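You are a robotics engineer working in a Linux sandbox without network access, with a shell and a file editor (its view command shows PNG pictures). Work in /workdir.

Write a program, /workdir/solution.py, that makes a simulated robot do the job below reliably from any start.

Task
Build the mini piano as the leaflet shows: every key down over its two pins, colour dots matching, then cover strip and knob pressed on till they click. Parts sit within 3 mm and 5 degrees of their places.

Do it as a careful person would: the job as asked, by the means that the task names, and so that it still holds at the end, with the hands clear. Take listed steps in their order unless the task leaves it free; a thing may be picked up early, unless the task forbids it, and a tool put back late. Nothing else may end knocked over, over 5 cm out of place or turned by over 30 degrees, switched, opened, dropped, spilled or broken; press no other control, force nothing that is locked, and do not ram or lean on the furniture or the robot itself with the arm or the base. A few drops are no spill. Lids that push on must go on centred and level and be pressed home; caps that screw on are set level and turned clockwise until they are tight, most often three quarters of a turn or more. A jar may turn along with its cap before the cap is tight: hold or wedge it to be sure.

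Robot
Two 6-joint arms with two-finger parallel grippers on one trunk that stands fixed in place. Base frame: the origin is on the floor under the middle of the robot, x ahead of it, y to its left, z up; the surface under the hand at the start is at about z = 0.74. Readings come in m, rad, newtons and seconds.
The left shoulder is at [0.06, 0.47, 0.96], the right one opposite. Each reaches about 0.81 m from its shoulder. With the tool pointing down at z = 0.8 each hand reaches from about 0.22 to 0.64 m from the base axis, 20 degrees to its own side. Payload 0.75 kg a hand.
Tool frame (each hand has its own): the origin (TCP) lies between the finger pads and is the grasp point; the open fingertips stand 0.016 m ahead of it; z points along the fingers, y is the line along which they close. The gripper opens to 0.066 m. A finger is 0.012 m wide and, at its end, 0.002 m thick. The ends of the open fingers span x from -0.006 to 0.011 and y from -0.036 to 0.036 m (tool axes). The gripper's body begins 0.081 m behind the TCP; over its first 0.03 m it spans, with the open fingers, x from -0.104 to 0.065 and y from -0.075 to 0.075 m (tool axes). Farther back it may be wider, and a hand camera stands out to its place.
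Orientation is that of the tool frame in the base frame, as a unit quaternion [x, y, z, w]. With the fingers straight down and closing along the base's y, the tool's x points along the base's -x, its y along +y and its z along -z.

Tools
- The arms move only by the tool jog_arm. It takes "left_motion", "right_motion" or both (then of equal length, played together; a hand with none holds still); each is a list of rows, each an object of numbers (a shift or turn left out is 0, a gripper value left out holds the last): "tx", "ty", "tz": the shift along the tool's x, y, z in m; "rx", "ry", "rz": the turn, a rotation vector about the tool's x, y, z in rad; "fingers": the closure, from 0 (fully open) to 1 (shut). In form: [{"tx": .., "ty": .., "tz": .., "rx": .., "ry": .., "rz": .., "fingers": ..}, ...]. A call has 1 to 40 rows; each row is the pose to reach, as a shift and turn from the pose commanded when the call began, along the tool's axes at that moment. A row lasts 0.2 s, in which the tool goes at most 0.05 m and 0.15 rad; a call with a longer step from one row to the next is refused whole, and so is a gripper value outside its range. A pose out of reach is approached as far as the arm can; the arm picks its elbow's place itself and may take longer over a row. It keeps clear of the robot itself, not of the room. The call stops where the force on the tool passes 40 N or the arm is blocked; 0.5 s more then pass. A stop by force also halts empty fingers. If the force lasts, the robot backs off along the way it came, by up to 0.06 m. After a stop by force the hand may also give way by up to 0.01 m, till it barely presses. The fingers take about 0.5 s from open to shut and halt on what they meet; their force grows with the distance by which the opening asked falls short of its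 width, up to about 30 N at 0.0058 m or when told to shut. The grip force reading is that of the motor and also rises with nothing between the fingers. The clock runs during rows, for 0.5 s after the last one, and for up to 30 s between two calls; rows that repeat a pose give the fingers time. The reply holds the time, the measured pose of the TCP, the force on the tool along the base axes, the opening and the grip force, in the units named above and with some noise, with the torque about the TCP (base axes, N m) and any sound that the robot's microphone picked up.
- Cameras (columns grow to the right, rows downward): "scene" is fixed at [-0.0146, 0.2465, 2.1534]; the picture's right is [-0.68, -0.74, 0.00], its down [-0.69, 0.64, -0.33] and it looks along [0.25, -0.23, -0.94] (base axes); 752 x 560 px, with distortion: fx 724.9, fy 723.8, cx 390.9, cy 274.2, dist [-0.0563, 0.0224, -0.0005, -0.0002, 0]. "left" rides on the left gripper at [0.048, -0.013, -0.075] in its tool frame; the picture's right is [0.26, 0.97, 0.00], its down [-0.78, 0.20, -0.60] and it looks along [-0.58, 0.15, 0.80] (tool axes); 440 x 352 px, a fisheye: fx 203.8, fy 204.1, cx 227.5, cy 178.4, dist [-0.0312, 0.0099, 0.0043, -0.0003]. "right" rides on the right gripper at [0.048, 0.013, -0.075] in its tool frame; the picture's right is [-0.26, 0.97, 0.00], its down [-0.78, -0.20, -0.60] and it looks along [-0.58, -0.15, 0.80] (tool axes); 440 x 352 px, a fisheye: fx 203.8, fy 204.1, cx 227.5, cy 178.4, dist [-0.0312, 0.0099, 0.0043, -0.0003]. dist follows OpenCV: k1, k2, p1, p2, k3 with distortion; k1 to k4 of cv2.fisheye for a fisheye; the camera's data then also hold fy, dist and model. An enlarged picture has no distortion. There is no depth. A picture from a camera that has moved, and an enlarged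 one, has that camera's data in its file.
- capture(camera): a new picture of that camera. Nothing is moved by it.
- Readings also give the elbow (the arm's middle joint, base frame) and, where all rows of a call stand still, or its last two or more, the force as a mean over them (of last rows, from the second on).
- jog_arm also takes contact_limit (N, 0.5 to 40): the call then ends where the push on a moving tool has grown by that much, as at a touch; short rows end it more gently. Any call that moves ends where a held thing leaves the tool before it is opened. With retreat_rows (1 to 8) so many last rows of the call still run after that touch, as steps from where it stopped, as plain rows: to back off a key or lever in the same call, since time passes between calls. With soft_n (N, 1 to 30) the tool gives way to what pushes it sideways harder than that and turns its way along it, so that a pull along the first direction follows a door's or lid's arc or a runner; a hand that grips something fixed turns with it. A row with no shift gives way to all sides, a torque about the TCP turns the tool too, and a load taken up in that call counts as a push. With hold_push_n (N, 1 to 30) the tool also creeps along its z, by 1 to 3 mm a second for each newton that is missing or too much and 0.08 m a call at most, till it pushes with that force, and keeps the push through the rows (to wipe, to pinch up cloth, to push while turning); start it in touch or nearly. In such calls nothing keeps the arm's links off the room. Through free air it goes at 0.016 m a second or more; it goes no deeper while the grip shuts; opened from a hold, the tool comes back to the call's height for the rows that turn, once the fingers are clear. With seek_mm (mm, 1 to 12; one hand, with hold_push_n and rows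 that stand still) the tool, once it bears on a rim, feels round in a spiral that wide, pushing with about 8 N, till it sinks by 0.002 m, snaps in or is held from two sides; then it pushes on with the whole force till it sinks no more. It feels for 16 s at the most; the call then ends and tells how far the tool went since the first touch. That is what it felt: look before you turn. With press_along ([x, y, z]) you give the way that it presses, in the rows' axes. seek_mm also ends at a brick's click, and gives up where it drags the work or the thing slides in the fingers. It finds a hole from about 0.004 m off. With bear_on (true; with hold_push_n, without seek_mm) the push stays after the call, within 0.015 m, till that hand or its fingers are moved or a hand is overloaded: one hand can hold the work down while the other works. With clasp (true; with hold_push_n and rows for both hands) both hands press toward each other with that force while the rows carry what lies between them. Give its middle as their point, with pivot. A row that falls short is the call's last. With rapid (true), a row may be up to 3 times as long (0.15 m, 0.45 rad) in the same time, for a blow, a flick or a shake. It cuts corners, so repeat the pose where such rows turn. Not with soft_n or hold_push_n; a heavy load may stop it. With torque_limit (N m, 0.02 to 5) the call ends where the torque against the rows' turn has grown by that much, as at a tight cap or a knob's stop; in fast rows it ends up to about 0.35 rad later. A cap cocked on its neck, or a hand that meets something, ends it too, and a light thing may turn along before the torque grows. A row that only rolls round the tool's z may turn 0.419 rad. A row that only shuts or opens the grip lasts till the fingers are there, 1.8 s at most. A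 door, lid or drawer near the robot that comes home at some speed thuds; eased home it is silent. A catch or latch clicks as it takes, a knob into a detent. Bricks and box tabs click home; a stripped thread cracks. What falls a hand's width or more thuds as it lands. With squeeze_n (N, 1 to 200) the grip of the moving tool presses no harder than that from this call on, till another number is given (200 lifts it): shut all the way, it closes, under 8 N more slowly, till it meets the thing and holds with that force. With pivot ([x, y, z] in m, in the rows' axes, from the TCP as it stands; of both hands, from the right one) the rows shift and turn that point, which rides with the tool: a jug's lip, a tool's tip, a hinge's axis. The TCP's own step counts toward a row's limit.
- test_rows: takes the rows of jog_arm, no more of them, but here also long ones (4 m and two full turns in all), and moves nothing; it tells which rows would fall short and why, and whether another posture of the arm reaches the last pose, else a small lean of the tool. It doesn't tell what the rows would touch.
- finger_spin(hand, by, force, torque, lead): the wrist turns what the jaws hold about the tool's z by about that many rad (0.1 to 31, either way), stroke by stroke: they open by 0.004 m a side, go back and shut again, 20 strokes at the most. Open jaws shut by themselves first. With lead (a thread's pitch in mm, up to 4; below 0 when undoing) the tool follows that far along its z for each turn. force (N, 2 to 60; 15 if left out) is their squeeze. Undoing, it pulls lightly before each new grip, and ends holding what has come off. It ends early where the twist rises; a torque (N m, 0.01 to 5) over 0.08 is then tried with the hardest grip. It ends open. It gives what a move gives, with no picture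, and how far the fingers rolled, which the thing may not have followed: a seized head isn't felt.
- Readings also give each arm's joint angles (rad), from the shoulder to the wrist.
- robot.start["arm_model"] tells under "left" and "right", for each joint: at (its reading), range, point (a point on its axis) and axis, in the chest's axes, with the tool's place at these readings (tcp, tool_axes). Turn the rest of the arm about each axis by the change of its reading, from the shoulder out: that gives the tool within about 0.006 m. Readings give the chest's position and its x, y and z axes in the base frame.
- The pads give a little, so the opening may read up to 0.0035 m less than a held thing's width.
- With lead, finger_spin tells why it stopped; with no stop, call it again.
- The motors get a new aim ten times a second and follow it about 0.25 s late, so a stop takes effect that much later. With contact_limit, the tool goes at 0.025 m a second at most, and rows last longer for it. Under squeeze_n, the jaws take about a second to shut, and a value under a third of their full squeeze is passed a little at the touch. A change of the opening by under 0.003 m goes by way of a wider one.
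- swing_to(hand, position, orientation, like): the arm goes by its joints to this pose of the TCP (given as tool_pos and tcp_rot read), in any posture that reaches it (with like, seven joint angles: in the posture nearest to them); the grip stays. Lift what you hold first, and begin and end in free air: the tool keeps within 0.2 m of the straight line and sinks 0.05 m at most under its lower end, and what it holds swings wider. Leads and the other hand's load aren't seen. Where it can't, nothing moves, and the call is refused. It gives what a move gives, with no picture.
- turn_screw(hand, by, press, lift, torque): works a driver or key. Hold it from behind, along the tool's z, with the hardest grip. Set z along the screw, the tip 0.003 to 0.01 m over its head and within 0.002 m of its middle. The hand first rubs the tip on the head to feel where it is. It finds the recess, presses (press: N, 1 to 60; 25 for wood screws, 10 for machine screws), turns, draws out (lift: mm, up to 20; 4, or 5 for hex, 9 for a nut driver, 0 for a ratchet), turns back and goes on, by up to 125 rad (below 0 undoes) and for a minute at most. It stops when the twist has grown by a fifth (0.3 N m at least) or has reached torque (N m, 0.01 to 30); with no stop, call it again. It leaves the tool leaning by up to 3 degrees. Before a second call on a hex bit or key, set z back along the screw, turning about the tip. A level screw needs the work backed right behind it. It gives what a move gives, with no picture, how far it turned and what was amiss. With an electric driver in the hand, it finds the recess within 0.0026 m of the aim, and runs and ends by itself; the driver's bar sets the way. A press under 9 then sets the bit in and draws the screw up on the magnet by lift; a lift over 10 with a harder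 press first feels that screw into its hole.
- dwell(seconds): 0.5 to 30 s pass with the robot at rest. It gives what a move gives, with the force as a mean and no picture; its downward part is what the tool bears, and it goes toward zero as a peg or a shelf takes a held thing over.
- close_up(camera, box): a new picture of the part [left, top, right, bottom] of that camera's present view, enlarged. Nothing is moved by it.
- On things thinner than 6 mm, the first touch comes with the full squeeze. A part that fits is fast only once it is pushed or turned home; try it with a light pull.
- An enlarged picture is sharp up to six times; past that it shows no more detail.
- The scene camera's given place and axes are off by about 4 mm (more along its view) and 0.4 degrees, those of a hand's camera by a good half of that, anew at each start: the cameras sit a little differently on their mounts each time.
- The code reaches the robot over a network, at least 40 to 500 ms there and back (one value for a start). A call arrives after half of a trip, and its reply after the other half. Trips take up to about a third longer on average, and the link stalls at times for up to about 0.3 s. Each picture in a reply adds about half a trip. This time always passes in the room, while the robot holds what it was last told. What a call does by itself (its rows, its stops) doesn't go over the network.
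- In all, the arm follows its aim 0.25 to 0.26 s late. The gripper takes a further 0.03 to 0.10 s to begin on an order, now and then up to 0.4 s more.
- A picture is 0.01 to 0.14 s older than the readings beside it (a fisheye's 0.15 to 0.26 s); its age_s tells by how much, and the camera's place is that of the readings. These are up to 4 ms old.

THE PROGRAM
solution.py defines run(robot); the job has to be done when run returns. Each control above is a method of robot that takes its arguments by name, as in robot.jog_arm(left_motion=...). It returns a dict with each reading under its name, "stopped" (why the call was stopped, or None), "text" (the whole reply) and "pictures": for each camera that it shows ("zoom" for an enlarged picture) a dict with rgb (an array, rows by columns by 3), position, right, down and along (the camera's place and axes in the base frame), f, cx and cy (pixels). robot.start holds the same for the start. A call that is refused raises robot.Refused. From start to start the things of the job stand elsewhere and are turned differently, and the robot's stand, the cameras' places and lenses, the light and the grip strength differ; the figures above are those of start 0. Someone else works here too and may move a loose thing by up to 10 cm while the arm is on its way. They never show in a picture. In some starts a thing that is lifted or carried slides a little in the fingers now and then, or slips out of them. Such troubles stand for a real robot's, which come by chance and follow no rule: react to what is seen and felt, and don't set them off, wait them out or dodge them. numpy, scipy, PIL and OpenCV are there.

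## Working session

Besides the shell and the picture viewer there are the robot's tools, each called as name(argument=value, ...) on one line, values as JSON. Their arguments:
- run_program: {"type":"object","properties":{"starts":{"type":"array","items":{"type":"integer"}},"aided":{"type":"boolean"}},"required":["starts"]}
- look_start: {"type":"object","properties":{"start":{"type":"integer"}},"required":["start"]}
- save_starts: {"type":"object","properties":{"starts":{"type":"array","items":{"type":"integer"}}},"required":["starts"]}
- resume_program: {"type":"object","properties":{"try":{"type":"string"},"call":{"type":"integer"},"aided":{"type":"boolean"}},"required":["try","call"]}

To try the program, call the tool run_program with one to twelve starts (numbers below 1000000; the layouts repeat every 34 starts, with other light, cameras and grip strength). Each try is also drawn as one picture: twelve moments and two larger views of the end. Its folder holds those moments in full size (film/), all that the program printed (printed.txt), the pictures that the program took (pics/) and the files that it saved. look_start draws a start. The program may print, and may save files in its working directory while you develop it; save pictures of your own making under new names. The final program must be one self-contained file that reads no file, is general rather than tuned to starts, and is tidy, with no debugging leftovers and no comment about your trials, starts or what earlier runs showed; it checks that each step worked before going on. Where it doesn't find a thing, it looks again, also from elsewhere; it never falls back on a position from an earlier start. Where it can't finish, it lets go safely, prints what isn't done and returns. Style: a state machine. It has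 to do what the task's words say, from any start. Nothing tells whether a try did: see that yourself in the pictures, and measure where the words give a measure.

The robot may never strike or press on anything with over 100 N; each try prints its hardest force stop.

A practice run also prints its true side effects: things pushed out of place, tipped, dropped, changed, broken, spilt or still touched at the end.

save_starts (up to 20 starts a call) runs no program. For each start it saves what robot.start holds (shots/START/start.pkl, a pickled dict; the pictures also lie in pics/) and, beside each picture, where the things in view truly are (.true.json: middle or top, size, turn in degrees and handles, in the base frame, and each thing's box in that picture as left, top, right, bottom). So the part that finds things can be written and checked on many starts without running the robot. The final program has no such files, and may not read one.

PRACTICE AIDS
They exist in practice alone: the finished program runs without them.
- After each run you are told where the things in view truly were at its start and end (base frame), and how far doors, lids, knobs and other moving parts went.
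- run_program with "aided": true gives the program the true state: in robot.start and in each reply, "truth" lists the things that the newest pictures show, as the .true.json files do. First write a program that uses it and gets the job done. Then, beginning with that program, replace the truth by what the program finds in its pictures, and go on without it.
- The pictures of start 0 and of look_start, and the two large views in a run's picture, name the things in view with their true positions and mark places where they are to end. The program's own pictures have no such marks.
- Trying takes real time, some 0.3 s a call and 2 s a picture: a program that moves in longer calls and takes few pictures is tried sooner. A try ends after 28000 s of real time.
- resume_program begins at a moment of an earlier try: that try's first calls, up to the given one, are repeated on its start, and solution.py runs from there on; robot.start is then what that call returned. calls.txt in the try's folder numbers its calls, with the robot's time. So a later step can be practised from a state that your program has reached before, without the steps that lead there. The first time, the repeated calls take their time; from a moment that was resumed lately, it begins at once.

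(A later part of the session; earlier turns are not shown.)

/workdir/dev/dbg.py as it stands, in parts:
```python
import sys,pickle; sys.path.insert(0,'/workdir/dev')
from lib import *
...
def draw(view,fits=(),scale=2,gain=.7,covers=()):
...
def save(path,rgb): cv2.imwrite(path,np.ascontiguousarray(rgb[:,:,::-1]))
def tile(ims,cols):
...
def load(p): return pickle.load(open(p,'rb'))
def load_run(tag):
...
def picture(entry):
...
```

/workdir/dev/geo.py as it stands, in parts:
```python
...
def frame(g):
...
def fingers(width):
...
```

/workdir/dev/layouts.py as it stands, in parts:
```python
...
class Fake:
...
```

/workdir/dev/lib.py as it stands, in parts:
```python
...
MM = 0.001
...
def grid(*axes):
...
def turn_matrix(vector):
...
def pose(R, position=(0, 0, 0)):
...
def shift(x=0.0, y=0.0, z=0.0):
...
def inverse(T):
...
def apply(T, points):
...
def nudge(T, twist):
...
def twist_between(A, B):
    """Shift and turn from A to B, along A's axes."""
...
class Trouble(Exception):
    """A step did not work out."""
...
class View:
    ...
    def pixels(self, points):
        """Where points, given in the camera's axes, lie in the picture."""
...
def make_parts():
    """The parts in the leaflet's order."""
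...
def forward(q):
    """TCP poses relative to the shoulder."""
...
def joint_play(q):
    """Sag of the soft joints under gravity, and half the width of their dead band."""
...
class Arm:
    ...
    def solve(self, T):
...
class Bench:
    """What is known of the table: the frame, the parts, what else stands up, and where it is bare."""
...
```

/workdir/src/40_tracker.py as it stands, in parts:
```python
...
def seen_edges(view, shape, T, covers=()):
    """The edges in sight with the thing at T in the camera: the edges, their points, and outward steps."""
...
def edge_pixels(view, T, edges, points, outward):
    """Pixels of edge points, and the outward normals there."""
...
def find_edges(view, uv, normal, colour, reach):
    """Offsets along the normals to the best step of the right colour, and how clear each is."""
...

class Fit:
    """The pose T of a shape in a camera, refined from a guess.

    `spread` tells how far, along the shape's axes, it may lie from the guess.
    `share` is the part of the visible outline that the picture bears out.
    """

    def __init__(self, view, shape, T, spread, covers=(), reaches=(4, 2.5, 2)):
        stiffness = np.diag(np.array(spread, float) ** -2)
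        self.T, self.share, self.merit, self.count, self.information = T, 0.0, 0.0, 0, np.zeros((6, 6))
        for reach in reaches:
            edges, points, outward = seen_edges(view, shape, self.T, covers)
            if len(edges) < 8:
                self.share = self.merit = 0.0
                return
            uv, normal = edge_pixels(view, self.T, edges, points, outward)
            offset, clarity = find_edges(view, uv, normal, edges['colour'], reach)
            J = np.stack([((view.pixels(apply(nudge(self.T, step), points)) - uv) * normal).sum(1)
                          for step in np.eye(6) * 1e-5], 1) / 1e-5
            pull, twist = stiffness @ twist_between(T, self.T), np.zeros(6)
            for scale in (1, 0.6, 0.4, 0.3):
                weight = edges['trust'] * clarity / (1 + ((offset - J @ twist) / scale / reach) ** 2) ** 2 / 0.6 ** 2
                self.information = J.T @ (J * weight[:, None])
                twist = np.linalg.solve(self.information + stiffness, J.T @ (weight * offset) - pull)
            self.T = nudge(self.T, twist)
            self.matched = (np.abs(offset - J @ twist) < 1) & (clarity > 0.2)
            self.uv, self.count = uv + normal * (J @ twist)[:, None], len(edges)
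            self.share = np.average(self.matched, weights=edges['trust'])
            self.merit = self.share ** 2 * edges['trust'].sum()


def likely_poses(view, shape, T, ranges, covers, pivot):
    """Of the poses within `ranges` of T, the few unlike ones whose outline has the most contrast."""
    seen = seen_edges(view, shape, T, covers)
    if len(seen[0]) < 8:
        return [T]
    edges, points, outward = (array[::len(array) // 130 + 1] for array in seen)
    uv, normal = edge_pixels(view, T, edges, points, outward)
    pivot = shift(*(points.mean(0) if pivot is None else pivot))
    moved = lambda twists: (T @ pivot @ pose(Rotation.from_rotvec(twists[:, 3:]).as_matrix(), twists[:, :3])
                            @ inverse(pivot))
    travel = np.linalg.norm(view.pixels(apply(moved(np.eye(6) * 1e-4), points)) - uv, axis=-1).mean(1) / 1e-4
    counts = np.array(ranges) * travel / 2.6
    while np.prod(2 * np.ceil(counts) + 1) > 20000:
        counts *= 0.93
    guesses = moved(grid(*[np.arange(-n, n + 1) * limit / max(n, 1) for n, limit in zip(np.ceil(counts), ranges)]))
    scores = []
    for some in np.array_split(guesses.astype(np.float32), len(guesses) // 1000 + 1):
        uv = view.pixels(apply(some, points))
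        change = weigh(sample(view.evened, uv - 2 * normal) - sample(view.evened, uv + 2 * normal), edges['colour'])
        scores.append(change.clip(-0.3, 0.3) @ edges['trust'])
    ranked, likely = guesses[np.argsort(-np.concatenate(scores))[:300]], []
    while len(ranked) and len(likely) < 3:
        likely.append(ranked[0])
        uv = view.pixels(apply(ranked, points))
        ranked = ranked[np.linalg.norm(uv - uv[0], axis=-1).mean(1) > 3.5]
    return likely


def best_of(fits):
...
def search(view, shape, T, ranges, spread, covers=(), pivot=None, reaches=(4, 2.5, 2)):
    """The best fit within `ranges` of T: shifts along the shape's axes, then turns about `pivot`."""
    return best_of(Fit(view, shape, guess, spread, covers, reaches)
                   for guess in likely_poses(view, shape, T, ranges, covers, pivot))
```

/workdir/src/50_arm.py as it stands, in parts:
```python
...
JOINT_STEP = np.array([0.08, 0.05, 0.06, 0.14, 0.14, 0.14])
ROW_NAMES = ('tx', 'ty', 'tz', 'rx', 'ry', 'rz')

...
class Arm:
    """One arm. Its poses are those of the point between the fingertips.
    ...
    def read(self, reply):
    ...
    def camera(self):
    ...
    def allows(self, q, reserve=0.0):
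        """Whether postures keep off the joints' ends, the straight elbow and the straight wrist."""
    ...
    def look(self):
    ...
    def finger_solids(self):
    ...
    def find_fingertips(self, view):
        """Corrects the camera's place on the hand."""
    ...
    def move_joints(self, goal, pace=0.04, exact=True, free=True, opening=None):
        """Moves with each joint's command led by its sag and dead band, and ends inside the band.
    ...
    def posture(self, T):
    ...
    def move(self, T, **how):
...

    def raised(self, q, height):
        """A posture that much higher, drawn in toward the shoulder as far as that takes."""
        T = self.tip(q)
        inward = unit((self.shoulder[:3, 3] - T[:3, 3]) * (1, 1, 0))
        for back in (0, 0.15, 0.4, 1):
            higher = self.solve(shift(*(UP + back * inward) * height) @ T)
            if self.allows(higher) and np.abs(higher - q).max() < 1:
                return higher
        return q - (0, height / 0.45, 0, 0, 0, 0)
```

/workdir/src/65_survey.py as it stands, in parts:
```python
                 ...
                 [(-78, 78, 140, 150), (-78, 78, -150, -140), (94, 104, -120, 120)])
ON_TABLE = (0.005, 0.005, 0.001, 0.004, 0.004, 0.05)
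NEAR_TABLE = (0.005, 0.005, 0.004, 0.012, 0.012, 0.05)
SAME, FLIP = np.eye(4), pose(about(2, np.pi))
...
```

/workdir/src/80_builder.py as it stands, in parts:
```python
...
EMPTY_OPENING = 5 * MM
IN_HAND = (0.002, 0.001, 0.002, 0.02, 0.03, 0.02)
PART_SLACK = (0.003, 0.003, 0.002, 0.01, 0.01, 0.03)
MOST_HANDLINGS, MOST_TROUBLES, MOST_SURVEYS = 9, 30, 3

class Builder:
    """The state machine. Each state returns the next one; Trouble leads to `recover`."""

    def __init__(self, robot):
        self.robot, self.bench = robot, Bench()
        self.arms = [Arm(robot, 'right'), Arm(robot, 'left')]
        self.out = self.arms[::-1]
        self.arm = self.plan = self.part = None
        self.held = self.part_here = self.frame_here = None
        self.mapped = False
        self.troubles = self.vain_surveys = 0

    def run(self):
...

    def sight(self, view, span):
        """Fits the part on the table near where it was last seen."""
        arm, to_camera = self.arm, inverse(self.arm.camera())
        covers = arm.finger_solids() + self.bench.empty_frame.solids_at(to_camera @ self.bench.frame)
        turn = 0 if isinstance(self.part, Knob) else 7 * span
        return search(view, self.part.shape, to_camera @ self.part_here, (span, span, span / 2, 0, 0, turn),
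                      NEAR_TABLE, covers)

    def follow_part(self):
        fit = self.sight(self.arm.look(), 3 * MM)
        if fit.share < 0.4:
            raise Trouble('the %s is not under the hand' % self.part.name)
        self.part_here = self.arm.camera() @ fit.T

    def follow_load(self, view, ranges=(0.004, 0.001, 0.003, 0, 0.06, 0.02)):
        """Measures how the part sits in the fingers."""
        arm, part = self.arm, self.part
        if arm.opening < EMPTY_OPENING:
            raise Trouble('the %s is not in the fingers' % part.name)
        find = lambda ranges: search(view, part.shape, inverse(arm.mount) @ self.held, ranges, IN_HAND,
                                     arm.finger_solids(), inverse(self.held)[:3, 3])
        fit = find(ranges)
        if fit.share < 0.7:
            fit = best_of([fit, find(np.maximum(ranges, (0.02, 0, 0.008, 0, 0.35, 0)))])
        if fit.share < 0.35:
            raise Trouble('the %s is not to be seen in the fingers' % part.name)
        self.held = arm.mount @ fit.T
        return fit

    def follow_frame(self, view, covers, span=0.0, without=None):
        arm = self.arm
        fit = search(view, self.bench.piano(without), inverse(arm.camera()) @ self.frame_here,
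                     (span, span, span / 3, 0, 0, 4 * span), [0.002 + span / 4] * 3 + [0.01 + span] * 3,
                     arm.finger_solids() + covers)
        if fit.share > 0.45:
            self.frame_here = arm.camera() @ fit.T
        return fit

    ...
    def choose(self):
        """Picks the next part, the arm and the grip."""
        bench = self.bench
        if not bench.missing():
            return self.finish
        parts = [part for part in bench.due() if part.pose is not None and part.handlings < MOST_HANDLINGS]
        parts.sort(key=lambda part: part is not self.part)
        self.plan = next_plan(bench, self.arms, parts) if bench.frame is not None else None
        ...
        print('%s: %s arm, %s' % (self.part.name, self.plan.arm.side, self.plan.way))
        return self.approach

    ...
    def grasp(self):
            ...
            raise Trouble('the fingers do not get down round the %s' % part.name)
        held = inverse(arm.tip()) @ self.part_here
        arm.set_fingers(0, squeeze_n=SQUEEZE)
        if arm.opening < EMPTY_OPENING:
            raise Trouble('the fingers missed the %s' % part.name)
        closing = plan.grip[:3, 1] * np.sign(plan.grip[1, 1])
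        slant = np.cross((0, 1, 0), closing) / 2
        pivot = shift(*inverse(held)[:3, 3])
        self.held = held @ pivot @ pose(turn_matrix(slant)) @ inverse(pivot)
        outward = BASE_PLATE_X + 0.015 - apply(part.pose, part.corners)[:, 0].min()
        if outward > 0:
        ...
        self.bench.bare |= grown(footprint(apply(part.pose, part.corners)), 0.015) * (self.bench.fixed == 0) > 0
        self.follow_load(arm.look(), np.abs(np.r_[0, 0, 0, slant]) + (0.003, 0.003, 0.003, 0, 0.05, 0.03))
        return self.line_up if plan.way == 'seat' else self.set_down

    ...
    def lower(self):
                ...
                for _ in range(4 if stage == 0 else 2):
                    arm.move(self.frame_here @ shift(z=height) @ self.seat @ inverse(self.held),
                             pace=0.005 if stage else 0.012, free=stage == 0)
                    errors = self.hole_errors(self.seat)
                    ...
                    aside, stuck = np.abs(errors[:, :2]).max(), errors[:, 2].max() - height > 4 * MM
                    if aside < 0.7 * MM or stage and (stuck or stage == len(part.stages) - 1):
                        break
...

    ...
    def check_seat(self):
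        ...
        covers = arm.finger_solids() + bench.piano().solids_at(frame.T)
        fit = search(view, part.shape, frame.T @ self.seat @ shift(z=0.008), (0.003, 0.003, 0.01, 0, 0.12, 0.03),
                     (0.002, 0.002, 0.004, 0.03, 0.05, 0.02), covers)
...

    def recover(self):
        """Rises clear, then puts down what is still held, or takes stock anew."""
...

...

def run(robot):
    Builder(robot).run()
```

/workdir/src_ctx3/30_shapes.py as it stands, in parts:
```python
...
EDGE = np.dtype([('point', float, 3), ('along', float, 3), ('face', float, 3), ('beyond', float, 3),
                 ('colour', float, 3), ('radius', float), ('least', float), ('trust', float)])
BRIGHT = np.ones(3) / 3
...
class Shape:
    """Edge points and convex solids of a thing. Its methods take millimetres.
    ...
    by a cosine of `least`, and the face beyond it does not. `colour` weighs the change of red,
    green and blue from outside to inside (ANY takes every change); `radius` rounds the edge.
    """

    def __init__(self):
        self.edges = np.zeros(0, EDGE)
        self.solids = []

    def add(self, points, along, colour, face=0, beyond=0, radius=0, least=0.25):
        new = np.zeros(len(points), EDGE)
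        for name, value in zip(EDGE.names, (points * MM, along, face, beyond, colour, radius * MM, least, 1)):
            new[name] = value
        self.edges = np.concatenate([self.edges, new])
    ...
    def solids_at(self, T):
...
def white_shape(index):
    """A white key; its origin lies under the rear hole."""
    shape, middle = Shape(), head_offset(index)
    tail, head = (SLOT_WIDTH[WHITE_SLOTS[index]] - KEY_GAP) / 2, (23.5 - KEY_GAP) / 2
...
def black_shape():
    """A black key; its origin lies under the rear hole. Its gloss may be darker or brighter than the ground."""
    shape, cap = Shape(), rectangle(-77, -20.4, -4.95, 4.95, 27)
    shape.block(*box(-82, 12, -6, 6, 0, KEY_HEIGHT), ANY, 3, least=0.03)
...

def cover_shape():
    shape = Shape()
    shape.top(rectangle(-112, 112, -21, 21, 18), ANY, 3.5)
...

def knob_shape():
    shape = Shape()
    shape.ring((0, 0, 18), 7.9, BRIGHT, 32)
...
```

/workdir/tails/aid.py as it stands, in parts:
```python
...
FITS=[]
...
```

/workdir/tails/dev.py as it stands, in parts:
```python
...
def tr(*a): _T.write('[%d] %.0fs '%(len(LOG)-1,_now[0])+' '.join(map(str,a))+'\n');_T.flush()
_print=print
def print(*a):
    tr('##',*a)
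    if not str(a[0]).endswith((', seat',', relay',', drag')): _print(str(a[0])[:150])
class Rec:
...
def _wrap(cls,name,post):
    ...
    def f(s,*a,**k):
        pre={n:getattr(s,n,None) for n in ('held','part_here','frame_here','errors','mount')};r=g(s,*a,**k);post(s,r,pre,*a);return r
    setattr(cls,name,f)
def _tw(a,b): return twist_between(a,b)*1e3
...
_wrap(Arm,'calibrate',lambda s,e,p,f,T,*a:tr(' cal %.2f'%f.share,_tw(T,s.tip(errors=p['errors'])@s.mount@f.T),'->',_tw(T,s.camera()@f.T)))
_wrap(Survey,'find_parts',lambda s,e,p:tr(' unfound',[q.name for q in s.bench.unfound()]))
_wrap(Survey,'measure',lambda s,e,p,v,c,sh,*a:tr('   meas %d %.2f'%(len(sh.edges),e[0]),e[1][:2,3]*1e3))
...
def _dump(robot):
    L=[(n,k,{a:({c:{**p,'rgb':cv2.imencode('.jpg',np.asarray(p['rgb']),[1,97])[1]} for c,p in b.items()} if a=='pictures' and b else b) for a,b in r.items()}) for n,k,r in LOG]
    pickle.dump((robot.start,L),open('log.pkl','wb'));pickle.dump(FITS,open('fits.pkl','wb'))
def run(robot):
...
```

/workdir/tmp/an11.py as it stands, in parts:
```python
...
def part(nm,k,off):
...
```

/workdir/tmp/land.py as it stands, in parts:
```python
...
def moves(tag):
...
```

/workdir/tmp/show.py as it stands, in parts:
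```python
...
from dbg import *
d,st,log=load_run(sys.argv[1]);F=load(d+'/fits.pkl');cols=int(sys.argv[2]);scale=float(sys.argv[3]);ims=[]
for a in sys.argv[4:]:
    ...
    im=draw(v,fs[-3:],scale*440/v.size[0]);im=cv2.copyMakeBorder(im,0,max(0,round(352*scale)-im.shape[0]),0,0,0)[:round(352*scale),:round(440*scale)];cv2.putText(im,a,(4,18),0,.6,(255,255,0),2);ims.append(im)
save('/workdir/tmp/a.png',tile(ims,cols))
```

```bash
cd /workdir && grep "^\[14[0-9]\|^\[15[01]" runs/017_start4/trace.txt | grep "sight\|load" | cut -c1-120; cat > tmp/zoom.py <<'E'
import sys; sys.path.insert(0,'/workdir/dev')
from dbg import *
d,st,log=load_run(sys.argv[1]);F=load(d+'/fits.pkl');x0,y0,x1,y1=map(int,sys.argv[2].split(','));sc=float(sys.argv[3]);ims=[]
for a in sys.argv[4:]:
    i=int(a.strip('r'));v=picture(log[i]);fs=[type('f',(),dict(uv=uv,matched=m)) for k,uv,m,T,sh in F if k==i and 'r' not in a]
    im=draw(v,fs[:1],sc,.6)[int(y0*sc):int(y1*sc),int(x0*sc):int(x1*sc)].copy();cv2.putText(im,a,(4,18),0,.6,(255,255,0),2);ims.append(im)
save('/workdir/tmp/a.png',tile(ims,len(ims)))
E
python3 tmp/zoom.py 017 165,0,265,215 3.4 149r 149 153r 159r 159
```

```text
[140] 310s  sight 0.84/199 [ -1.2   1.7  -1.1   4.5 -18.8 -10.1] tip [ 1.1 -1.1 62.1]
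[142] 314s  sight 0.88/171 [ 0.1 -0.5  1.  18.2 -5.5 -2.6] tip [-0.3  0.3 29.6]
[144] 317s  sight 0.84/147 [ -0.2  -0.9   0.1 -28.6   5.1   8.7] tip [ 1.6 -0.  -0. ]
[147] 322s  load 0.77/128 [  0.2  -0.6   1.1  19.1 -13.6 -11.8] at [-60.5   0.1   9.3] w 12.0
[151] 334s  load 0.83/133 [-1.2  0.4 -0.1 22.7 40.2  3.4] at [-59.6   0.1   7. ] w 12.0Traceback (most recent call last):
  File "/workdir/tmp/zoom.py", line 5, in <module>
    i=int(a.strip('r'));v=picture(log[i]);fs=[type('f',(),dict(uv=uv,matched=m)) for k,uv,m,T,sh in F if k==i and 'r' not in a]
                          ~~~~~~~^^^^^^^^
  File "/workdir/dev/dbg.py", line 23, in picture
    p=dict(list(entry[2]['pictures'].values())[0])
           ~~~~~~~~~~~~~~~~~~~~~~~~~~~~~~~~~~~^^^
IndexError: list index out of range
```

```bash
cd /workdir && python3 tmp/zoom.py 017 165,0,265,215 3.4 147r 147 153r 159r 159
```

```text
(no output)
```

View /workdir/tmp/a.png

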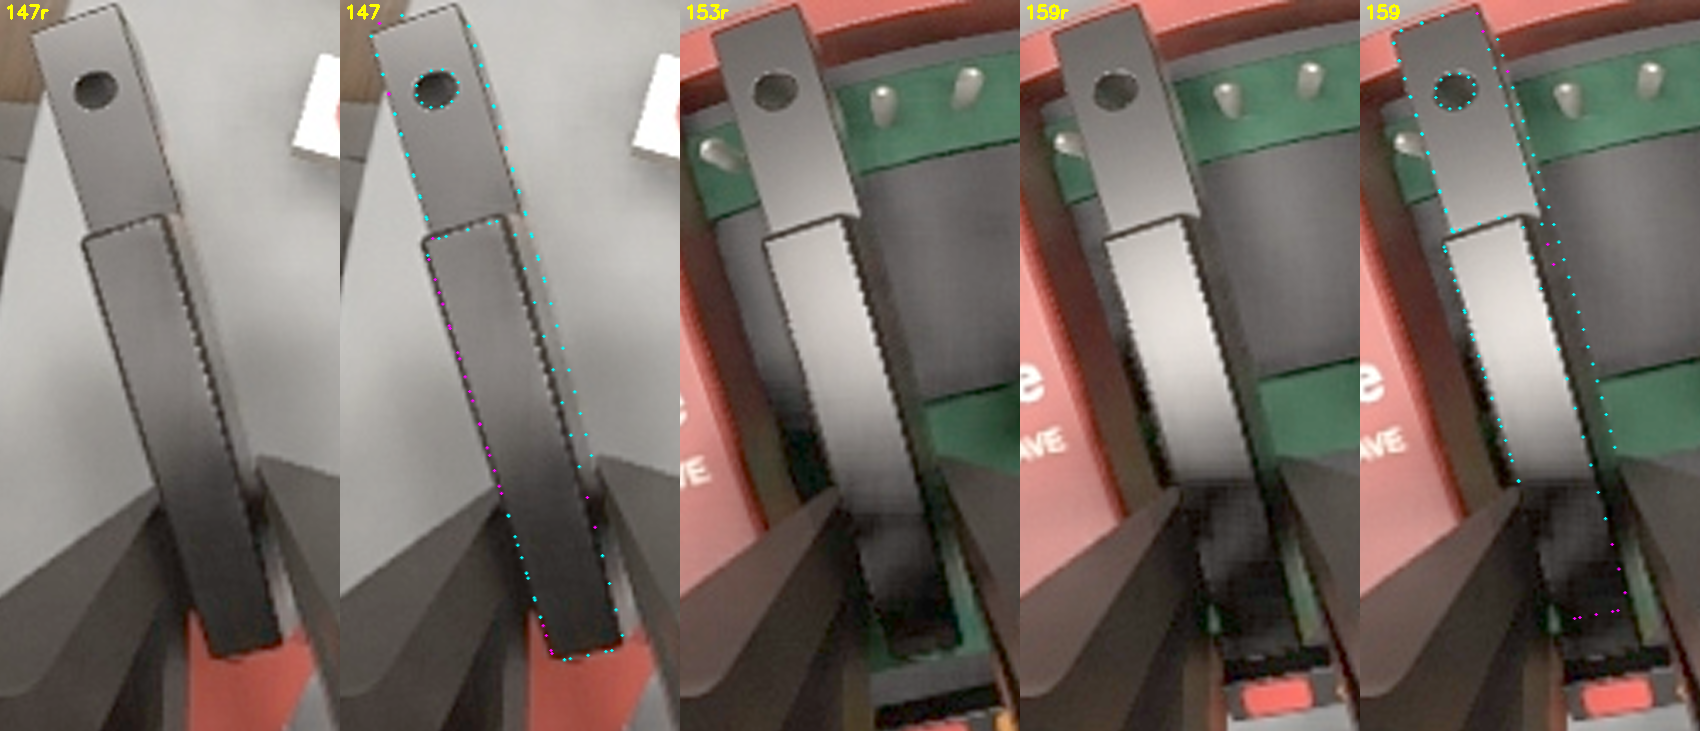

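```bash
cd /workdir && cat > tmp/lag.py <<'E'
import sys; sys.path.insert(0,'/workdir/tmp')
from land import *
D=[]
for tag in sys.argv[1:]:
  M=moves(tag)
  for side in ('right','left'):
    m=[x for x in M if x[1]==side]
    if len(m)<10: continue
    q0=np.array([x[2] for x in m]);q=np.array([x[5] for x in m]);lead=np.array([x[4][-2] for x in m]);cen=np.array([x[4][-1] for x in m])
    sag=np.array([joint_play(x)[0] for x in q]);band=np.array([joint_play(x)[1] for x in q]);way=np.sign(np.round((lead-cen)/band)).astype(int)
    z=forward(q)[:,2,3]+.96
    D.append((q0,q,way,(q-lead-sag+way*band)*1e3,np.abs(q-q0)*1e3,z))
def ev(name,f):
    R=[[] for j in range(6)];S=[[] for j in range(6)]
    for q0,q,way,e,dq,z in D:
        for j in range(6):
            k=np.nonzero((way[:,j]!=0)&(dq[:,j]>1)&(np.sign(q-q0)[:,j]==way[:,j]))[0]
            for n,i in enumerate(k):
                if n>5 and dq[i].max()<200: (R if dq[i,j]>8 else S)[j].append(e[i,j]-f(j,q[k[:n]],way[k[:n],j],e[k[:n],j],q[i],way[i,j],dq[k[:n],j],dq[i,j]))
    print('%-22s'%name,'big',np.array([np.sqrt(np.mean(np.square(r))) for r in R]),'small',np.array([np.sqrt(np.mean(np.square(r))) for r in S]))
ev('static',lambda *a:0)
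def ema(a,b):
    def f(j,Q,W,E,q,w,*_):
        x=np.zeros(3)
        for ww,e in zip(W,E): m=np.clip(e-x[ww],-8,8);x+=a*m;x[ww]+=b*m
        return x[w]
    return f
ev('ema',ema(.15,.2));ev('ema2',ema(.2,.4))
def gp(L,noise,sz=0,g=1):
    def f(j,Q,W,E,q,w,DQ,dq):
        Q=np.r_[Q,[q]][-61:];W=np.r_[W,w][-61:];E=E[-60:];s=np.exp(-np.r_[DQ,dq][-61:]/8)
        k=np.exp(-(((Q[:,None]-Q)/(np.array([1,.5,.5,1,1,2])*L))**2).sum(-1))
        K=(g+k)*(1+np.outer(W,W))+sz*np.outer(s*W,s*W)
        return K[-1,:-1]@np.linalg.solve(K[:-1,:-1]+noise*np.eye(len(E)),E)
    return f
for L in (.2,.5,1): 
  for n in (.5,2): ev('gp %s %s'%(L,n),gp(L,n))
ev('gp sz',gp(.5,1,1))
E
OMP_NUM_THREADS=1 python3 tmp/lag.py 017
```

```text
static                 big [1.8 4.4 5.1 3.  4.1 3.5] small [1.8 4.1 4.2 2.1 4.5 2.8]
ema                    big [1.5 3.3 5.  3.1 4.  3.2] small [1.2 2.7 3.4 1.6 3.8 2.1]
ema2                   big [1.5 3.4 5.1 3.2 4.2 3.4] small [1.3 3.  3.5 1.7 3.9 2.2]
gp 0.2 0.5             big [1.5 3.6 5.6 2.9 4.3 3.4] small [1.3 2.9 4.1 1.7 4.3 2.4]
gp 0.2 2               big [1.4 3.5 5.2 2.8 4.  3.2] small [1.2 2.7 4.  1.6 4.  2.4]
gp 0.5 0.5             big [1.5 3.6 5.6 2.8 4.3 3.4] small [1.4 2.9 3.9 1.6 4.2 2.5]
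gp 0.5 2               big [1.5 3.4 5.3 2.8 4.  3.2] small [1.3 2.8 3.8 1.6 4.  2.4]
gp 1 0.5               big [1.5 3.5 5.4 2.8 4.2 3.3] small [1.3 2.8 3.6 1.5 4.  2.4]
gp 1 2                 big [1.4 3.4 5.2 2.8 4.  3.2] small [1.3 2.8 3.7 1.5 3.8 2.3]
gp sz                  big [1.5 3.5 5.4 2.8 4.2 3.3] small [1.3 2.9 3.8 1.6 4.2 2.5]
```

```bash
cd /workdir && cat > tmp/lag2.py <<'E'
import sys; sys.path.insert(0,'/workdir/tmp')
from land import *
for i,s,q0,c0,cm,q in moves(sys.argv[1]):
    if int(sys.argv[2])<=i<=int(sys.argv[3]):
        sag,band=joint_play(q);o='%3d n%2d'%(i,len(cm))
        for j in (0,1,2,4): o+=' | q%+5.0f lead%+5.0f cen%+5.0f e%+5.1f'%((q-q0)[j]*1e3,(cm[-2]-c0)[j]*1e3,(cm[-1]-cm[-2])[j]*1e3,(q-cm[-2]-sag)[j]*1e3)
        print(o)
print(q*1e3,band*1e3)
E
python3 tmp/lag2.py 017 262 296
```

```text
262 n 8 | q   +5 lead   +8 cen   -2 e -3.7 | q  +61 lead  +75 cen  -22 e-15.6 | q  +18 lead  +26 cen  -10 e -8.8 | q  -52 lead  -58 cen   +4 e +8.2
264 n 6 | q   +4 lead   +5 cen   -2 e -2.4 | q   -2 lead  -20 cen  +22 e+23.9 | q  -13 lead  -11 cen   +9 e -1.0 | q   +9 lead   +6 cen   -1 e +7.5
266 n 6 | q   +3 lead   +4 cen   -2 e -0.6 | q   +0 lead  -22 cen  +22 e+24.0 | q   +0 lead   +5 cen   -9 e-15.8 | q   +1 lead   +0 cen   +5 e +9.7
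268 n 6 | q   +0 lead   -2 cen   +3 e +4.2 | q   +6 lead  +23 cen  -21 e-15.2 | q   +2 lead   +8 cen  -11 e-12.9 | q   +2 lead   -4 cen   +5 e+11.2
270 n 8 | q  +12 lead  +15 cen   -2 e -1.6 | q   +8 lead  +32 cen  -21 e-18.6 | q  +46 lead  +59 cen  -11 e-15.3 | q  -68 lead  -71 cen   +5 e +9.2
272 n 6 | q   -7 lead  -11 cen   +3 e +5.1 | q  +16 lead  +36 cen  -21 e-18.0 | q  -42 lead  -50 cen   +9 e +3.6 | q  +42 lead  +46 cen   -1 e +0.2
274 n 7 | q  -10 lead  -10 cen   +3 e +2.1 | q  -19 lead  -36 cen  +22 e+19.5 | q  +47 lead  +52 cen  -11 e-10.9 | q  -63 lead  -64 cen   +5 e +2.4
276 n 8 | q  -25 lead  -26 cen   +3 e +0.5 | q  -12 lead  -41 cen  +22 e+26.2 | q -103 lead -109 cen   +9 e +5.5 | q +154 lead +154 cen   -1 e -1.6
278 n 6 | q  -17 lead  -21 cen   +2 e +2.0 | q   +7 lead  +29 cen  -21 e-18.0 | q  -47 lead  -56 cen   +9 e +5.2 | q  +57 lead  +58 cen   -2 e -1.4
280 n 6 | q   +2 lead   +3 cen   -2 e -1.7 | q   +1 lead  +26 cen  -20 e-21.8 | q   -7 lead  -20 cen   +8 e +9.6 | q  +13 lead  +15 cen   -2 e -1.6
282 n 6 | q  +12 lead  +16 cen   -2 e -3.1 | q   +0 lead  -30 cen  +23 e+29.1 | q  +22 lead  +40 cen  -11 e-17.0 | q  -28 lead  -36 cen   +5 e +8.1
284 n 8 | q   -7 lead  -13 cen   +2 e +5.2 | q  +23 lead  +49 cen  -21 e-19.2 | q  -20 lead  -28 cen   +9 e +1.4 | q  +10 lead   +6 cen   -2 e +7.2
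286 n 6 | q  +10 lead  +12 cen   -3 e +1.6 | q  -23 lead  -49 cen  +24 e+28.3 | q  +19 lead  +27 cen  -12 e-14.8 | q   -5 lead   -3 cen   +5 e +7.8
288 n 6 | q  -10 lead  -11 cen   +2 e +5.0 | q   +2 lead  +25 cen  -21 e-18.8 | q  -18 lead  -32 cen   +9 e+10.4 | q  +26 lead  +28 cen   -2 e +0.7
290 n 6 | q  +14 lead  +18 cen   -2 e -1.6 | q   -7 lead  -31 cen  +24 e+26.0 | q  +46 lead  +58 cen  -12 e-10.1 | q  -61 lead  -63 cen   +5 e +5.3
292 n 8 | q   -2 lead   -6 cen   +3 e +4.4 | q  +21 lead  +47 cen  -21 e-24.0 | q  -11 lead  -18 cen  +10 e +8.5 | q   -5 lead  -13 cen   +5 e +8.3
294 n 6 | q   +4 lead   +7 cen   -2 e -1.1 | q  -14 lead  -47 cen  +24 e+29.9 | q  +32 lead  +45 cen  -11 e-14.0 | q  -28 lead  -29 cen   +5 e +4.4
296 n 7 | q  -23 lead  -23 cen   +3 e +0.9 | q  +32 lead  +58 cen  -21 e-20.2 | q  -48 lead  -56 cen   +9 e +4.6 | q  +26 lead  +29 cen   -2 e -3.6
[ 948.  222. 2155.  103.  693. 2389.] [ 2.4 22.5  9.4  3.   4.5  4.5]
```

```bash
cd /workdir && python3 - <<'E'
def edit(p,*pairs):
    s=open('/workdir/'+p).read()
    for a,b in zip(pairs[::2],pairs[1::2]):
        assert s.count(a)==1,(p,a,s.count(a));s=s.replace(a,b)
    open('/workdir/'+p,'w').write(s)
def between(p,a,b,new):
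    s=open('/workdir/'+p).read();i=s.index(a);j=s.index(b,i) if b else len(s);open('/workdir/'+p,'w').write(s[:i]+new+s[j:])
open('/workdir/dev/ed.py','w').write('''def edit(p,*pairs):
    s=open('/workdir/'+p).read()
    for a,b in zip(pairs[::2],pairs[1::2]):
        assert s.count(a)==1,(p,a,s.count(a));s=s.replace(a,b)
    open('/workdir/'+p,'w').write(s)
def between(p,a,b,new):
    s=open('/workdir/'+p).read();i=s.index(a);j=s.index(b,i) if b else len(s);open('/workdir/'+p,'w').write(s[:i]+new+s[j:])
''')
edit('src/30_shapes.py',"('least', float), ('trust', float)])","('least', float), ('noise', float),\n                 ('trust', float)])",
 """    def __init__(self):
        self.edges = np.zeros(0, EDGE)
        self.solids = []
""","""    def __init__(self, noise=0.6):
        self.edges, self.solids, self.noise = np.zeros(0, EDGE), [], noise
""","""        for name, value in zip(EDGE.names, (points * MM, along, face, beyond, colour, radius * MM, least, 1)):
""","""        values = points * MM, along, face, beyond, colour, radius * MM, least, self.noise, 1
        for name, value in zip(EDGE.names, values):
""","`radius` rounds the edge.\n","`radius` rounds the edge.\n    `noise` is the error, in pixels, to be expected where an edge is found.\n",
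"shape, middle = Shape(), head","shape, middle = Shape(0.9), head","shape, cap = Shape(), rect","shape, cap = Shape(1.8), rect",
"def cover_shape():\n    shape = Shape()","def cover_shape():\n    shape = Shape(1.2)","def knob_shape():\n    shape = Shape()","def knob_shape():\n    shape = Shape(1.0)")
between('src/40_tracker.py','class Fit:','def likely_poses','''class Fit:
    """The pose T of a shape in a camera, refined from `start`.

    It is expected at `guess`, within `spread`: shifts along the shape's axes, then turns about `pivot`.
    `share` is the part of the visible outline that the picture bears out.
    """

    def __init__(self, view, shape, guess, spread, covers=(), pivot=(0, 0, 0), reaches=(4, 2.5, 2), start=None):
        to_pivot = np.eye(6)
        to_pivot[:3, 3:] = np.cross(np.eye(3), pivot).T
        stiffness = to_pivot.T @ np.diag(np.array(spread, float) ** -2) @ to_pivot
        self.T = guess if start is None else start
        self.share, self.merit, self.count, self.information = 0.0, 0.0, 0, np.zeros((6, 6))
        for reach in reaches:
            edges, points, outward = seen_edges(view, shape, self.T, covers)
            if len(edges) < 8:
                self.share = self.merit = 0.0
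                return
            uv, normal = edge_pixels(view, self.T, edges, points, outward)
            offset, clarity = find_edges(view, uv, normal, edges['colour'], reach)
            J = np.stack([((view.pixels(apply(nudge(self.T, step), points)) - uv) * normal).sum(1)
                          for step in np.eye(6) * 1e-5], 1) / 1e-5
            away, twist = twist_between(guess, self.T), np.zeros(6)
            for scale in (1, 0.6, 0.4, 0.3):
                weight = edges['trust'] * clarity / edges['noise'] ** 2
                weight /= (1 + ((offset - J @ twist) / scale / reach) ** 2) ** 2
                self.information = J.T @ (J * weight[:, None])
                twist = np.linalg.solve(self.information + stiffness, J.T @ (weight * offset) - stiffness @ away)
            self.T = nudge(self.T, twist)
            self.matched = (np.abs(offset - J @ twist) < 1) & (clarity > 0.2)
            self.uv, self.count = uv + normal * (J @ twist)[:, None], len(edges)
            self.share = np.average(self.matched, weights=edges['trust'])
            self.merit = self.share ** 2 * edges['trust'].sum() * np.exp(-away @ stiffness @ away / 60)


def support(view, shape, T, rival, covers):
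    """How many edge points bear out pose T where a rival pose would put them elsewhere."""
    edges, points, outward = seen_edges(view, shape, T, covers)
    if not len(edges):
        return 0
    uv, normal = edge_pixels(view, T, edges, points, outward)
    offset, clarity = find_edges(view, uv, normal, edges['colour'], 2)
    apart = np.abs(((view.pixels(apply(rival, points)) - uv) * normal).sum(1)) > 2
    return np.sum(apart & (np.abs(offset) < 1) & (clarity > 0.3))


def refutes(view, shape, new, old, covers):
    """Whether the picture speaks clearly for the new fit against the old."""
    return support(view, shape, new.T, old.T, covers) > 1.7 * support(view, shape, old.T, new.T, covers) + 5


''')
edit('src/40_tracker.py',"    if len(seen[0]) < 8:\n        return [T]","    if len(seen[0]) < 8 or not np.any(ranges):\n        return [T]",
"pivot = shift(*(points.mean(0) if pivot is None else pivot))","pivot = shift(*pivot)",
"""    return best_of(Fit(view, shape, guess, spread, covers, reaches)
                   for guess in likely""","""    pivot = shape.edges['point'].mean(0) if pivot is None else pivot
    return best_of(Fit(view, shape, T, spread, covers, pivot, reaches, start)
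                   for start in likely""")
edit('src/65_survey.py',"ON_TABLE = (0.005, 0.005, 0.001, 0.004, 0.004, 0.05)","ON_TABLE = (0.01, 0.01, 0.001, 0.004, 0.004, 0.1)",
"NEAR_TABLE = (0.005, 0.005, 0.004, 0.012, 0.012, 0.05)","NEAR_TABLE = (0.01, 0.01, 0.004, 0.008, 0.008, 0.1)")
edit('src/50_arm.py',"ROW_NAMES =","JOINT_SCATTER = np.array([1.2, 3.0, 4.0, 2.0, 3.0, 2.5]) * 1e-3\nROW_NAMES =",
"    def raised(self",'''    def trim(self, T, points, **how):
        """Brings points of the hand to where T has them by few joints, as each that moves adds scatter."""
        goal = self.posture(T)
        place = lambda tip: np.r_[(apply(tip, points) * (1, 1, 0.4)).ravel() / np.sqrt(len(points)),
                                  0.025 * twist_between(T, tip)[3:]]
        J = np.stack([place(self.tip(goal + step)) - place(T) for step in np.eye(6) * 1e-4], 1) / 1e-4
        choices = []
        for moving in grid(*[(False, True)] * 6):
            off = (self.q - goal) * ~moving
            off[moving] = -np.linalg.pinv(J[:, moving]) @ J @ off
            choices.append((np.sum((J @ off) ** 2) + np.sum((J * JOINT_SCATTER * moving) ** 2) / 2, off))
        q = goal + min(choices, key=lambda choice: choice[0])[1]
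        self.move_joints(q if self.allows(q) else goal, **how)

    def raised(self''')
between('src/80_builder.py','    def sight(self','    def follow_frame','''    def sight(self, view, span):
        """Fits the part at rest, within `span` of where it was last seen."""
        arm, to_camera = self.arm, inverse(self.arm.camera())
        covers = arm.finger_solids() + self.bench.empty_frame.solids_at(to_camera @ self.bench.frame)
        ranges = span * np.array([1, 1, 0.4, 0, 0, 0 if isinstance(self.part, Knob) else 7])
        return search(view, self.part.shape, to_camera @ self.part_here, ranges, AT_REST + ranges / 2, covers)

    def follow_part(self):
        fit = self.sight(self.arm.look(), 0)
        if fit.share < 0.4:
            raise Trouble('the %s is not under the hand' % self.part.name)
        self.part_here = self.arm.camera() @ fit.T

    def follow_load(self, view, play=np.zeros(6)):
        """Measures how the part sits in the fingers: as when it was gripped, unless it has plainly slid."""
        arm, shape = self.arm, self.part.shape
        if arm.opening < EMPTY_OPENING:
            raise Trouble('the %s is not in the fingers' % self.part.name)
        guess, covers, tip = inverse(arm.mount) @ self.gripped, arm.finger_solids(), inverse(self.gripped)[:3, 3]
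        fit = search(view, shape, guess, play, IN_HAND + play / 2, covers, tip)
        slid = search(view, shape, guess, SLIDE, IN_HAND + SLIDE / 2.5, covers, tip)
        if refutes(view, shape, slid, fit, covers):
            print('The %s has slid in the fingers.' % self.part.name)
            fit, self.gripped = slid, arm.mount @ slid.T
        if fit.share < 0.35:
            raise Trouble('the %s is not to be seen in the fingers' % self.part.name)
        self.held = arm.mount @ fit.T
        return fit

''')
edit('src/80_builder.py',"IN_HAND = (0.002, 0.001, 0.002, 0.02, 0.03, 0.02)","""AT_REST = np.array([0.0015, 0.0015, 0.001, 0.005, 0.005, 0.012])
IN_HAND = np.array([0.0006, 0.0004, 0.0004, 0.004, 0.004, 0.005])
SLIDE = np.array([0.012, 0.001, 0.007, 0, 0.32, 0.04])""",
"PART_SLACK = (0.003, 0.003, 0.002, 0.01, 0.01, 0.03)","PART_SLACK = (0.003, 0.003, 0.002, 0.03, 0.03, 0.03)",
"self.held = self.part_here = self.frame_here = None","self.gripped = self.held = self.part_here = self.frame_here = self.seat = None",
"""        closing = plan.grip[:3, 1] * np.sign(plan.grip[1, 1])
        slant = np.cross((0, 1, 0), closing) / 2
        pivot = shift(*inverse(held)[:3, 3])
        self.held = held @ pivot @ pose(turn_matrix(slant)) @ inverse(pivot)
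""","""        self.held, slant = squared_up(held, plan.grip)
        self.gripped = self.held
""",
"""        self.follow_load(arm.look(), np.abs(np.r_[0, 0, 0, slant]) + (0.003, 0.003, 0.003, 0, 0.05, 0.03))
""","""        self.follow_load(arm.look(), np.r_[np.array([1, 1.5, 1]) * MM + 0.006 * slant.sum(), slant])
        self.gripped = self.held
""",
"held = inverse(arm.tip()) @ self.part_here\n        arm.set","held = inverse(arm.tip()) @ self.part_here\n        arm.set",
"""                    arm.move(self.frame_here @ shift(z=height) @ self.seat @ inverse(self.held),
                             pace=0.005 if stage else 0.012, free=stage == 0)""","""                    arm.trim(self.frame_here @ shift(z=height) @ self.seat @ inverse(self.held),
                             apply(self.held, part.holes), pace=0.005 if stage else 0.012, free=stage == 0)""",
"if aside < 0.7 * MM or stage and","if aside < (1.2 if stage else 0.8) * MM or stage and",
"class Builder:",'''def squared_up(held, grip):
    """How a part will sit once the fingers have shut on it, and by how much it may be turned from that.

    The pads centre it and turn it square, but a slanted grip may also jam as it is.
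    """
    turn_to = lambda tip: np.cross((0, 1, 0), tip[:3, 1] * np.sign(tip[1, 1]))
    tip, slant = inverse(held), turn_to(grip) / 2
    middle = shift(tip[0, 3], grip[1, 3], tip[2, 3])
    return held @ shift(*tip[:3, 3]) @ pose(turn_matrix(turn_to(tip) - slant)) @ inverse(middle), np.abs(slant)


class Builder:''')
between('src/80_builder.py',"        fit = search(view, part.shape, frame.T @ self.seat @ shift(z=0.008)","    def recover",'''        fit = search(view, part.shape, frame.T @ self.seat, np.zeros(6), SEATED, covers)
        askew = search(view, part.shape, frame.T @ self.seat @ shift(z=0.009), ASKEW, SEATED + ASKEW / 1.5, covers)
        if refutes(view, part.shape, askew, fit, covers):
            fit = askew
        errors = apply(inverse(frame.T) @ fit.T - self.seat, part.holes)
        if fit.share > 0.4 and np.abs(errors).max() < 3 * MM:
            part.placed, self.vain_surveys = True, 0
            return self.choose
        print('The %s is not down on its seat.' % part.name)
        part.pose = bench.frame @ inverse(frame.T) @ fit.T if fit.share > 0.4 else None
        return self.survey if part.pose is None else self.choose

''')
edit('src/80_builder.py',"PART_SLACK =","SEATED = np.array([0.0006, 0.0006, 0.0008, 0.01, 0.008, 0.006])\nASKEW = np.array([0.004, 0.004, 0.011, 0, 0.16, 0.04])\nPART_SLACK =")
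edit('tails/dev.py',"_wrap(Survey,'find_parts'","""_ref=refutes
def refutes(view,shape,new,old,covers):
    a,b=support(view,shape,new.T,old.T,covers),support(view,shape,old.T,new.T,covers)
    if a>3 or old.share<.6: tr('  rival %d:%d %.2f:%.2f'%(a,b,new.share,old.share),_tw(old.T,new.T))
    return _ref(view,shape,new,old,covers)
MOVES=[]
_wrap(Arm,'move_joints',lambda s,e,p,goal,*a:MOVES.append((len(LOG)-1,s.side,p['q'],goal,s.q)))
_wrap(Survey,'find_parts'""","'errors','mount')","'errors','mount','q')","pickle.dump(FITS,open('fits.pkl','wb'))","pickle.dump(FITS,open('fits.pkl','wb'));pickle.dump(MOVES,open('moves.pkl','wb'))",
"if not str(a[0]).endswith((', seat',', relay',', drag')): _print(str(a[0])[:150])","if not str(a[0]).endswith((', seat',', relay',', drag','fingers.')): _print(str(a[0])[:110])")
edit('tails/dev.py',"def run(robot):","MOST_TROUBLES=8\ndef run(robot):")
E
python3 build.py tails/dev.py; cat > tmp/re1.py <<'E'
# replay of in-hand tracking on logged pictures: python3 tmp/re1.py RUN first_index... (index of the last sighting before each grasp)
import sys,re; sys.path.insert(0,'/workdir/dev')
from layouts import *
d,st,log=load_run(sys.argv[1]);F=load(d+'/fits.pkl');T=open(d+'/trace.txt').read().split('\n');R=Fake(st);A={s:Arm(R,s) for s in ('left','right')};P=make_parts()[0]
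b=Builder.__new__(Builder);b.bench=Bench();b.bench.frame=shift(5,5,0);b.part=P;done=set();out=''
for l in T:
    m=re.match(r'\[(\d+)\] \S+ +(\S+)',l)
    if not m: continue
    i,w=int(m[1]),m[2]
    if i>int(sys.argv[2]): break
    if w=='->' and 'approach' in l: first=True;print(out);out=l[l.index('grip'):l.index('src')];grip=np.array(re.findall(r'-?\d+\.\d*',l[l.index('grip'):])[:3],float);loads=0
    if w not in('sight','load','tips'): continue
    side=log[i][1]['camera'];a=b.arm=A[side];a.read([x[2] for x in log[:i] if 'left_grip_width' in x[2]][-1]);v=picture(log[i])
    if w=='tips': a.find_fingertips(v);continue
    if w=='sight' and not loads:
        if first:
            own=[f for f in F if f[0]==i][0][3];b.part_here=a.camera()@own
        f=b.sight(v,.016 if first else 0);dd=twist_between(b.part_here,a.camera()@f.T)*1e3;b.part_here=a.camera()@f.T;first=False;held=inverse(a.tip())@b.part_here;out+=' S%.2f'%f.share+str(dd[[0,2,4]].round().astype(int))
    if w=='load':
        if not loads:
            G=inverse(held).copy();G[:3,1]=(0,np.sign(G[1,1]),0);G[1,3]=0;b.gripped=b.held=squared_up(held,G)[0];out+='\n   '+str(inverse(b.held)[:3,3]*1e3)
        old=b.gripped
        try: f=b.follow_load(v,np.r_[.001,.0015,.001,0,0,0] if not loads else np.zeros(6))
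        except Trouble as e: print(e);continue
        if not loads: b.gripped=b.held
        loads+=1
        if loads<7 or b.gripped is not old: out+=' %.2f'%f.share+str(twist_between(old,b.held)[:3]*1e3).replace(' ',',').replace(',,',',')
print(out)
E
OMP_NUM_THREADS=1 python3 tmp/re1.py 017 470
```

```text
grip [-45.    0.    9.6] z [-1.2 -0.  -9.9] x 1.0  S0.83[0 0 0] S0.86[1 0 0] S0.86[0 0 1]
   [-43.    0.   11.2] 0.77[0.6,0.2,0.6] 0.74[-0.1,-0.,,0.1] 0.74[-0.2,-0.2,0.1] 0.69[-0.5,-0.2,0.,] 0.74[-0.1,-0.2,0.1] 0.79[,0.,-0.3,0.1]
grip [-45.    0.    9.6] z [-1.2  0.  -9.9] x -1.0  S0.80[-2  3  0] S0.74[ 1  0 -1] S0.74[ 1  1 -1] S0.86[-1  0  0] S0.77[0 0 0]
   [-42.5  -0.   11.3] 0.88[-0.,-0.3,0.2] 0.82[,0.,-0.,0.] 0.83[0.,0.,0.] 0.83[-0.,-0.,0.] 0.79[0.,0.,0.] 0.82[,0.,-0.,0.]
grip [-28.    0.    6.6] z [ 1.2 -0.  -9.9] x 1.0  S0.88[0 0 0] S0.87[-1  0  0] S0.80[-1  0  0] S0.79[0 0 0]
   [-28.6   0.    6.5] 0.82[-0.2,-0.,-0.1] 0.75[-0.,,0.1,-0.,]
grip [-62.    0.    9.6] z [ 1.2 -0.  -9.9] x 1.0  S0.83[0 1 0] S0.73[1 0 0] S0.79[0 0 0]
   [-60.4   0.    9.6] 0.79[0.,0.3,0.3] 0.81[-0.2,-0.3,-0.1] 0.82[-0.2,-0.3,-0.1] 0.81[-0.2,-0.3,-0.1] 0.80[-0.1,-0.3,-0.1] 0.84[-0.2,-0.3,-0.1]
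The black key has slid in the fingers.
The black key has slid in the fingers.
grip [-62.    0.    9.6] z [ 1.2  0.  -9.9] x -1.0  S0.84[0 0 0] S0.94[1 0 0] S0.82[0 0 0] S0.84[1 0 0] S0.75[ 0  0 -1]
   [-53.4   0.    5. ] 0.80[-0.1,-0.3,0.4] 0.82[-0.1,0.1,-0.,] 0.79[-0.1,0.2,0.,] 0.62[-0.,,0.1,0.1] 0.78[-0.4,0.1,2.2] 0.79[-0.,0.,-0.] 0.89[-1.3,0.1,-3.8]
grip [-45.    0.   11.2] z [ 4.1 -0.  -9.1] x 1.0  S0.88[0 0 0]
The black key has slid in the fingers.
grip [-45.    0.   11.2] z [ 4.1 -0.  -9.1] x 1.0  S0.91[-1  3  0] S0.76[2 0 0] S0.90[ 1 -1  0] S0.92[1 0 0] S0.91[0 0 0]
   [-45.3  -0.   11.4] 0.79[,0.6,-0.,,0.2] 0.87[-0.2,0.1,-0.,] 0.87[-0.2,0.,-0.,] 0.87[-0.2,0.1,-0.,] 0.87[-0.2,0.1,-0.1] 0.87[-0.2,0.1,-0.,] 0.79[,0.6,-0.4,5.2]
The black key has slid in the fingers.
The black key has slid in the fingers.
grip [-45.    0.   11.2] z [ 4.1  0.  -9.1] x -1.0  S0.89[0 0 0] S0.86[ 1  0 -1] S0.81[0 0 0] S0.85[ 0  0 -1] S0.82[ 0 -1  0]
   [-46.6  -0.   10.5] 0.91[,0.2,0.,-0.2] 0.84[-0.,-0.,-0.] 0.87[-0.,-0.1,0.,] 0.86[,0.,-0.1,0.1] 0.83[-0.,-0.1,0.1] 0.84[,0.,-0.1,0.2] 0.77[,0.,-1.,,4.5] 0.81[,0.8,-0.,,2.8]
The black key has slid in the fingers.
The black key has slid in the fingers.
grip [-62.    0.    9.6] z [-1.2 -0.  -9.9] x 1.0  S0.87[0 0 0] S0.81[1 0 0] S0.59[0 0 0] S0.62[1 0 0] S0.63[0 0 0]
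   [-61.4   0.   17.5] 0.84[-0.5,-1.2,9.7] 0.72[-0.1,0.,,0.,] 0.76[-0.1,-0.1,-0.,] 0.74[-0.1,-0.,-0.,] 0.75[-0.1,0.,,0.,] 0.71[-0.1,-0.,,0.,] 0.74[0.6,1.3,4.7]
grip [-62.    0.    9.6] z [-1.2  0.  -9.9] x -1.0  S0.88[0 0 0] S0.82[0 0 0] S0.81[1 1 0] S0.75[-1 -1  1] S0.74[1 0 0]
   [-57.4   0.    3.7] 0.77[-0.,-0.,0.] 0.81[-0.,-0.,-0.1] 0.77[-0.1,-0.,-0.2] 0.71[-0.,-0.2,-0.,] 0.71[-0.,-0.2,-0.1] 0.74[,0.,-0.2,0.,]
grip [-62.    0.   11.2] z [ 4.1 -0.  -9.1] x 1.0  S0.93[0 0 0] S0.83[1 0 0] S0.93[0 0 0] S0.93[1 0 0]
```

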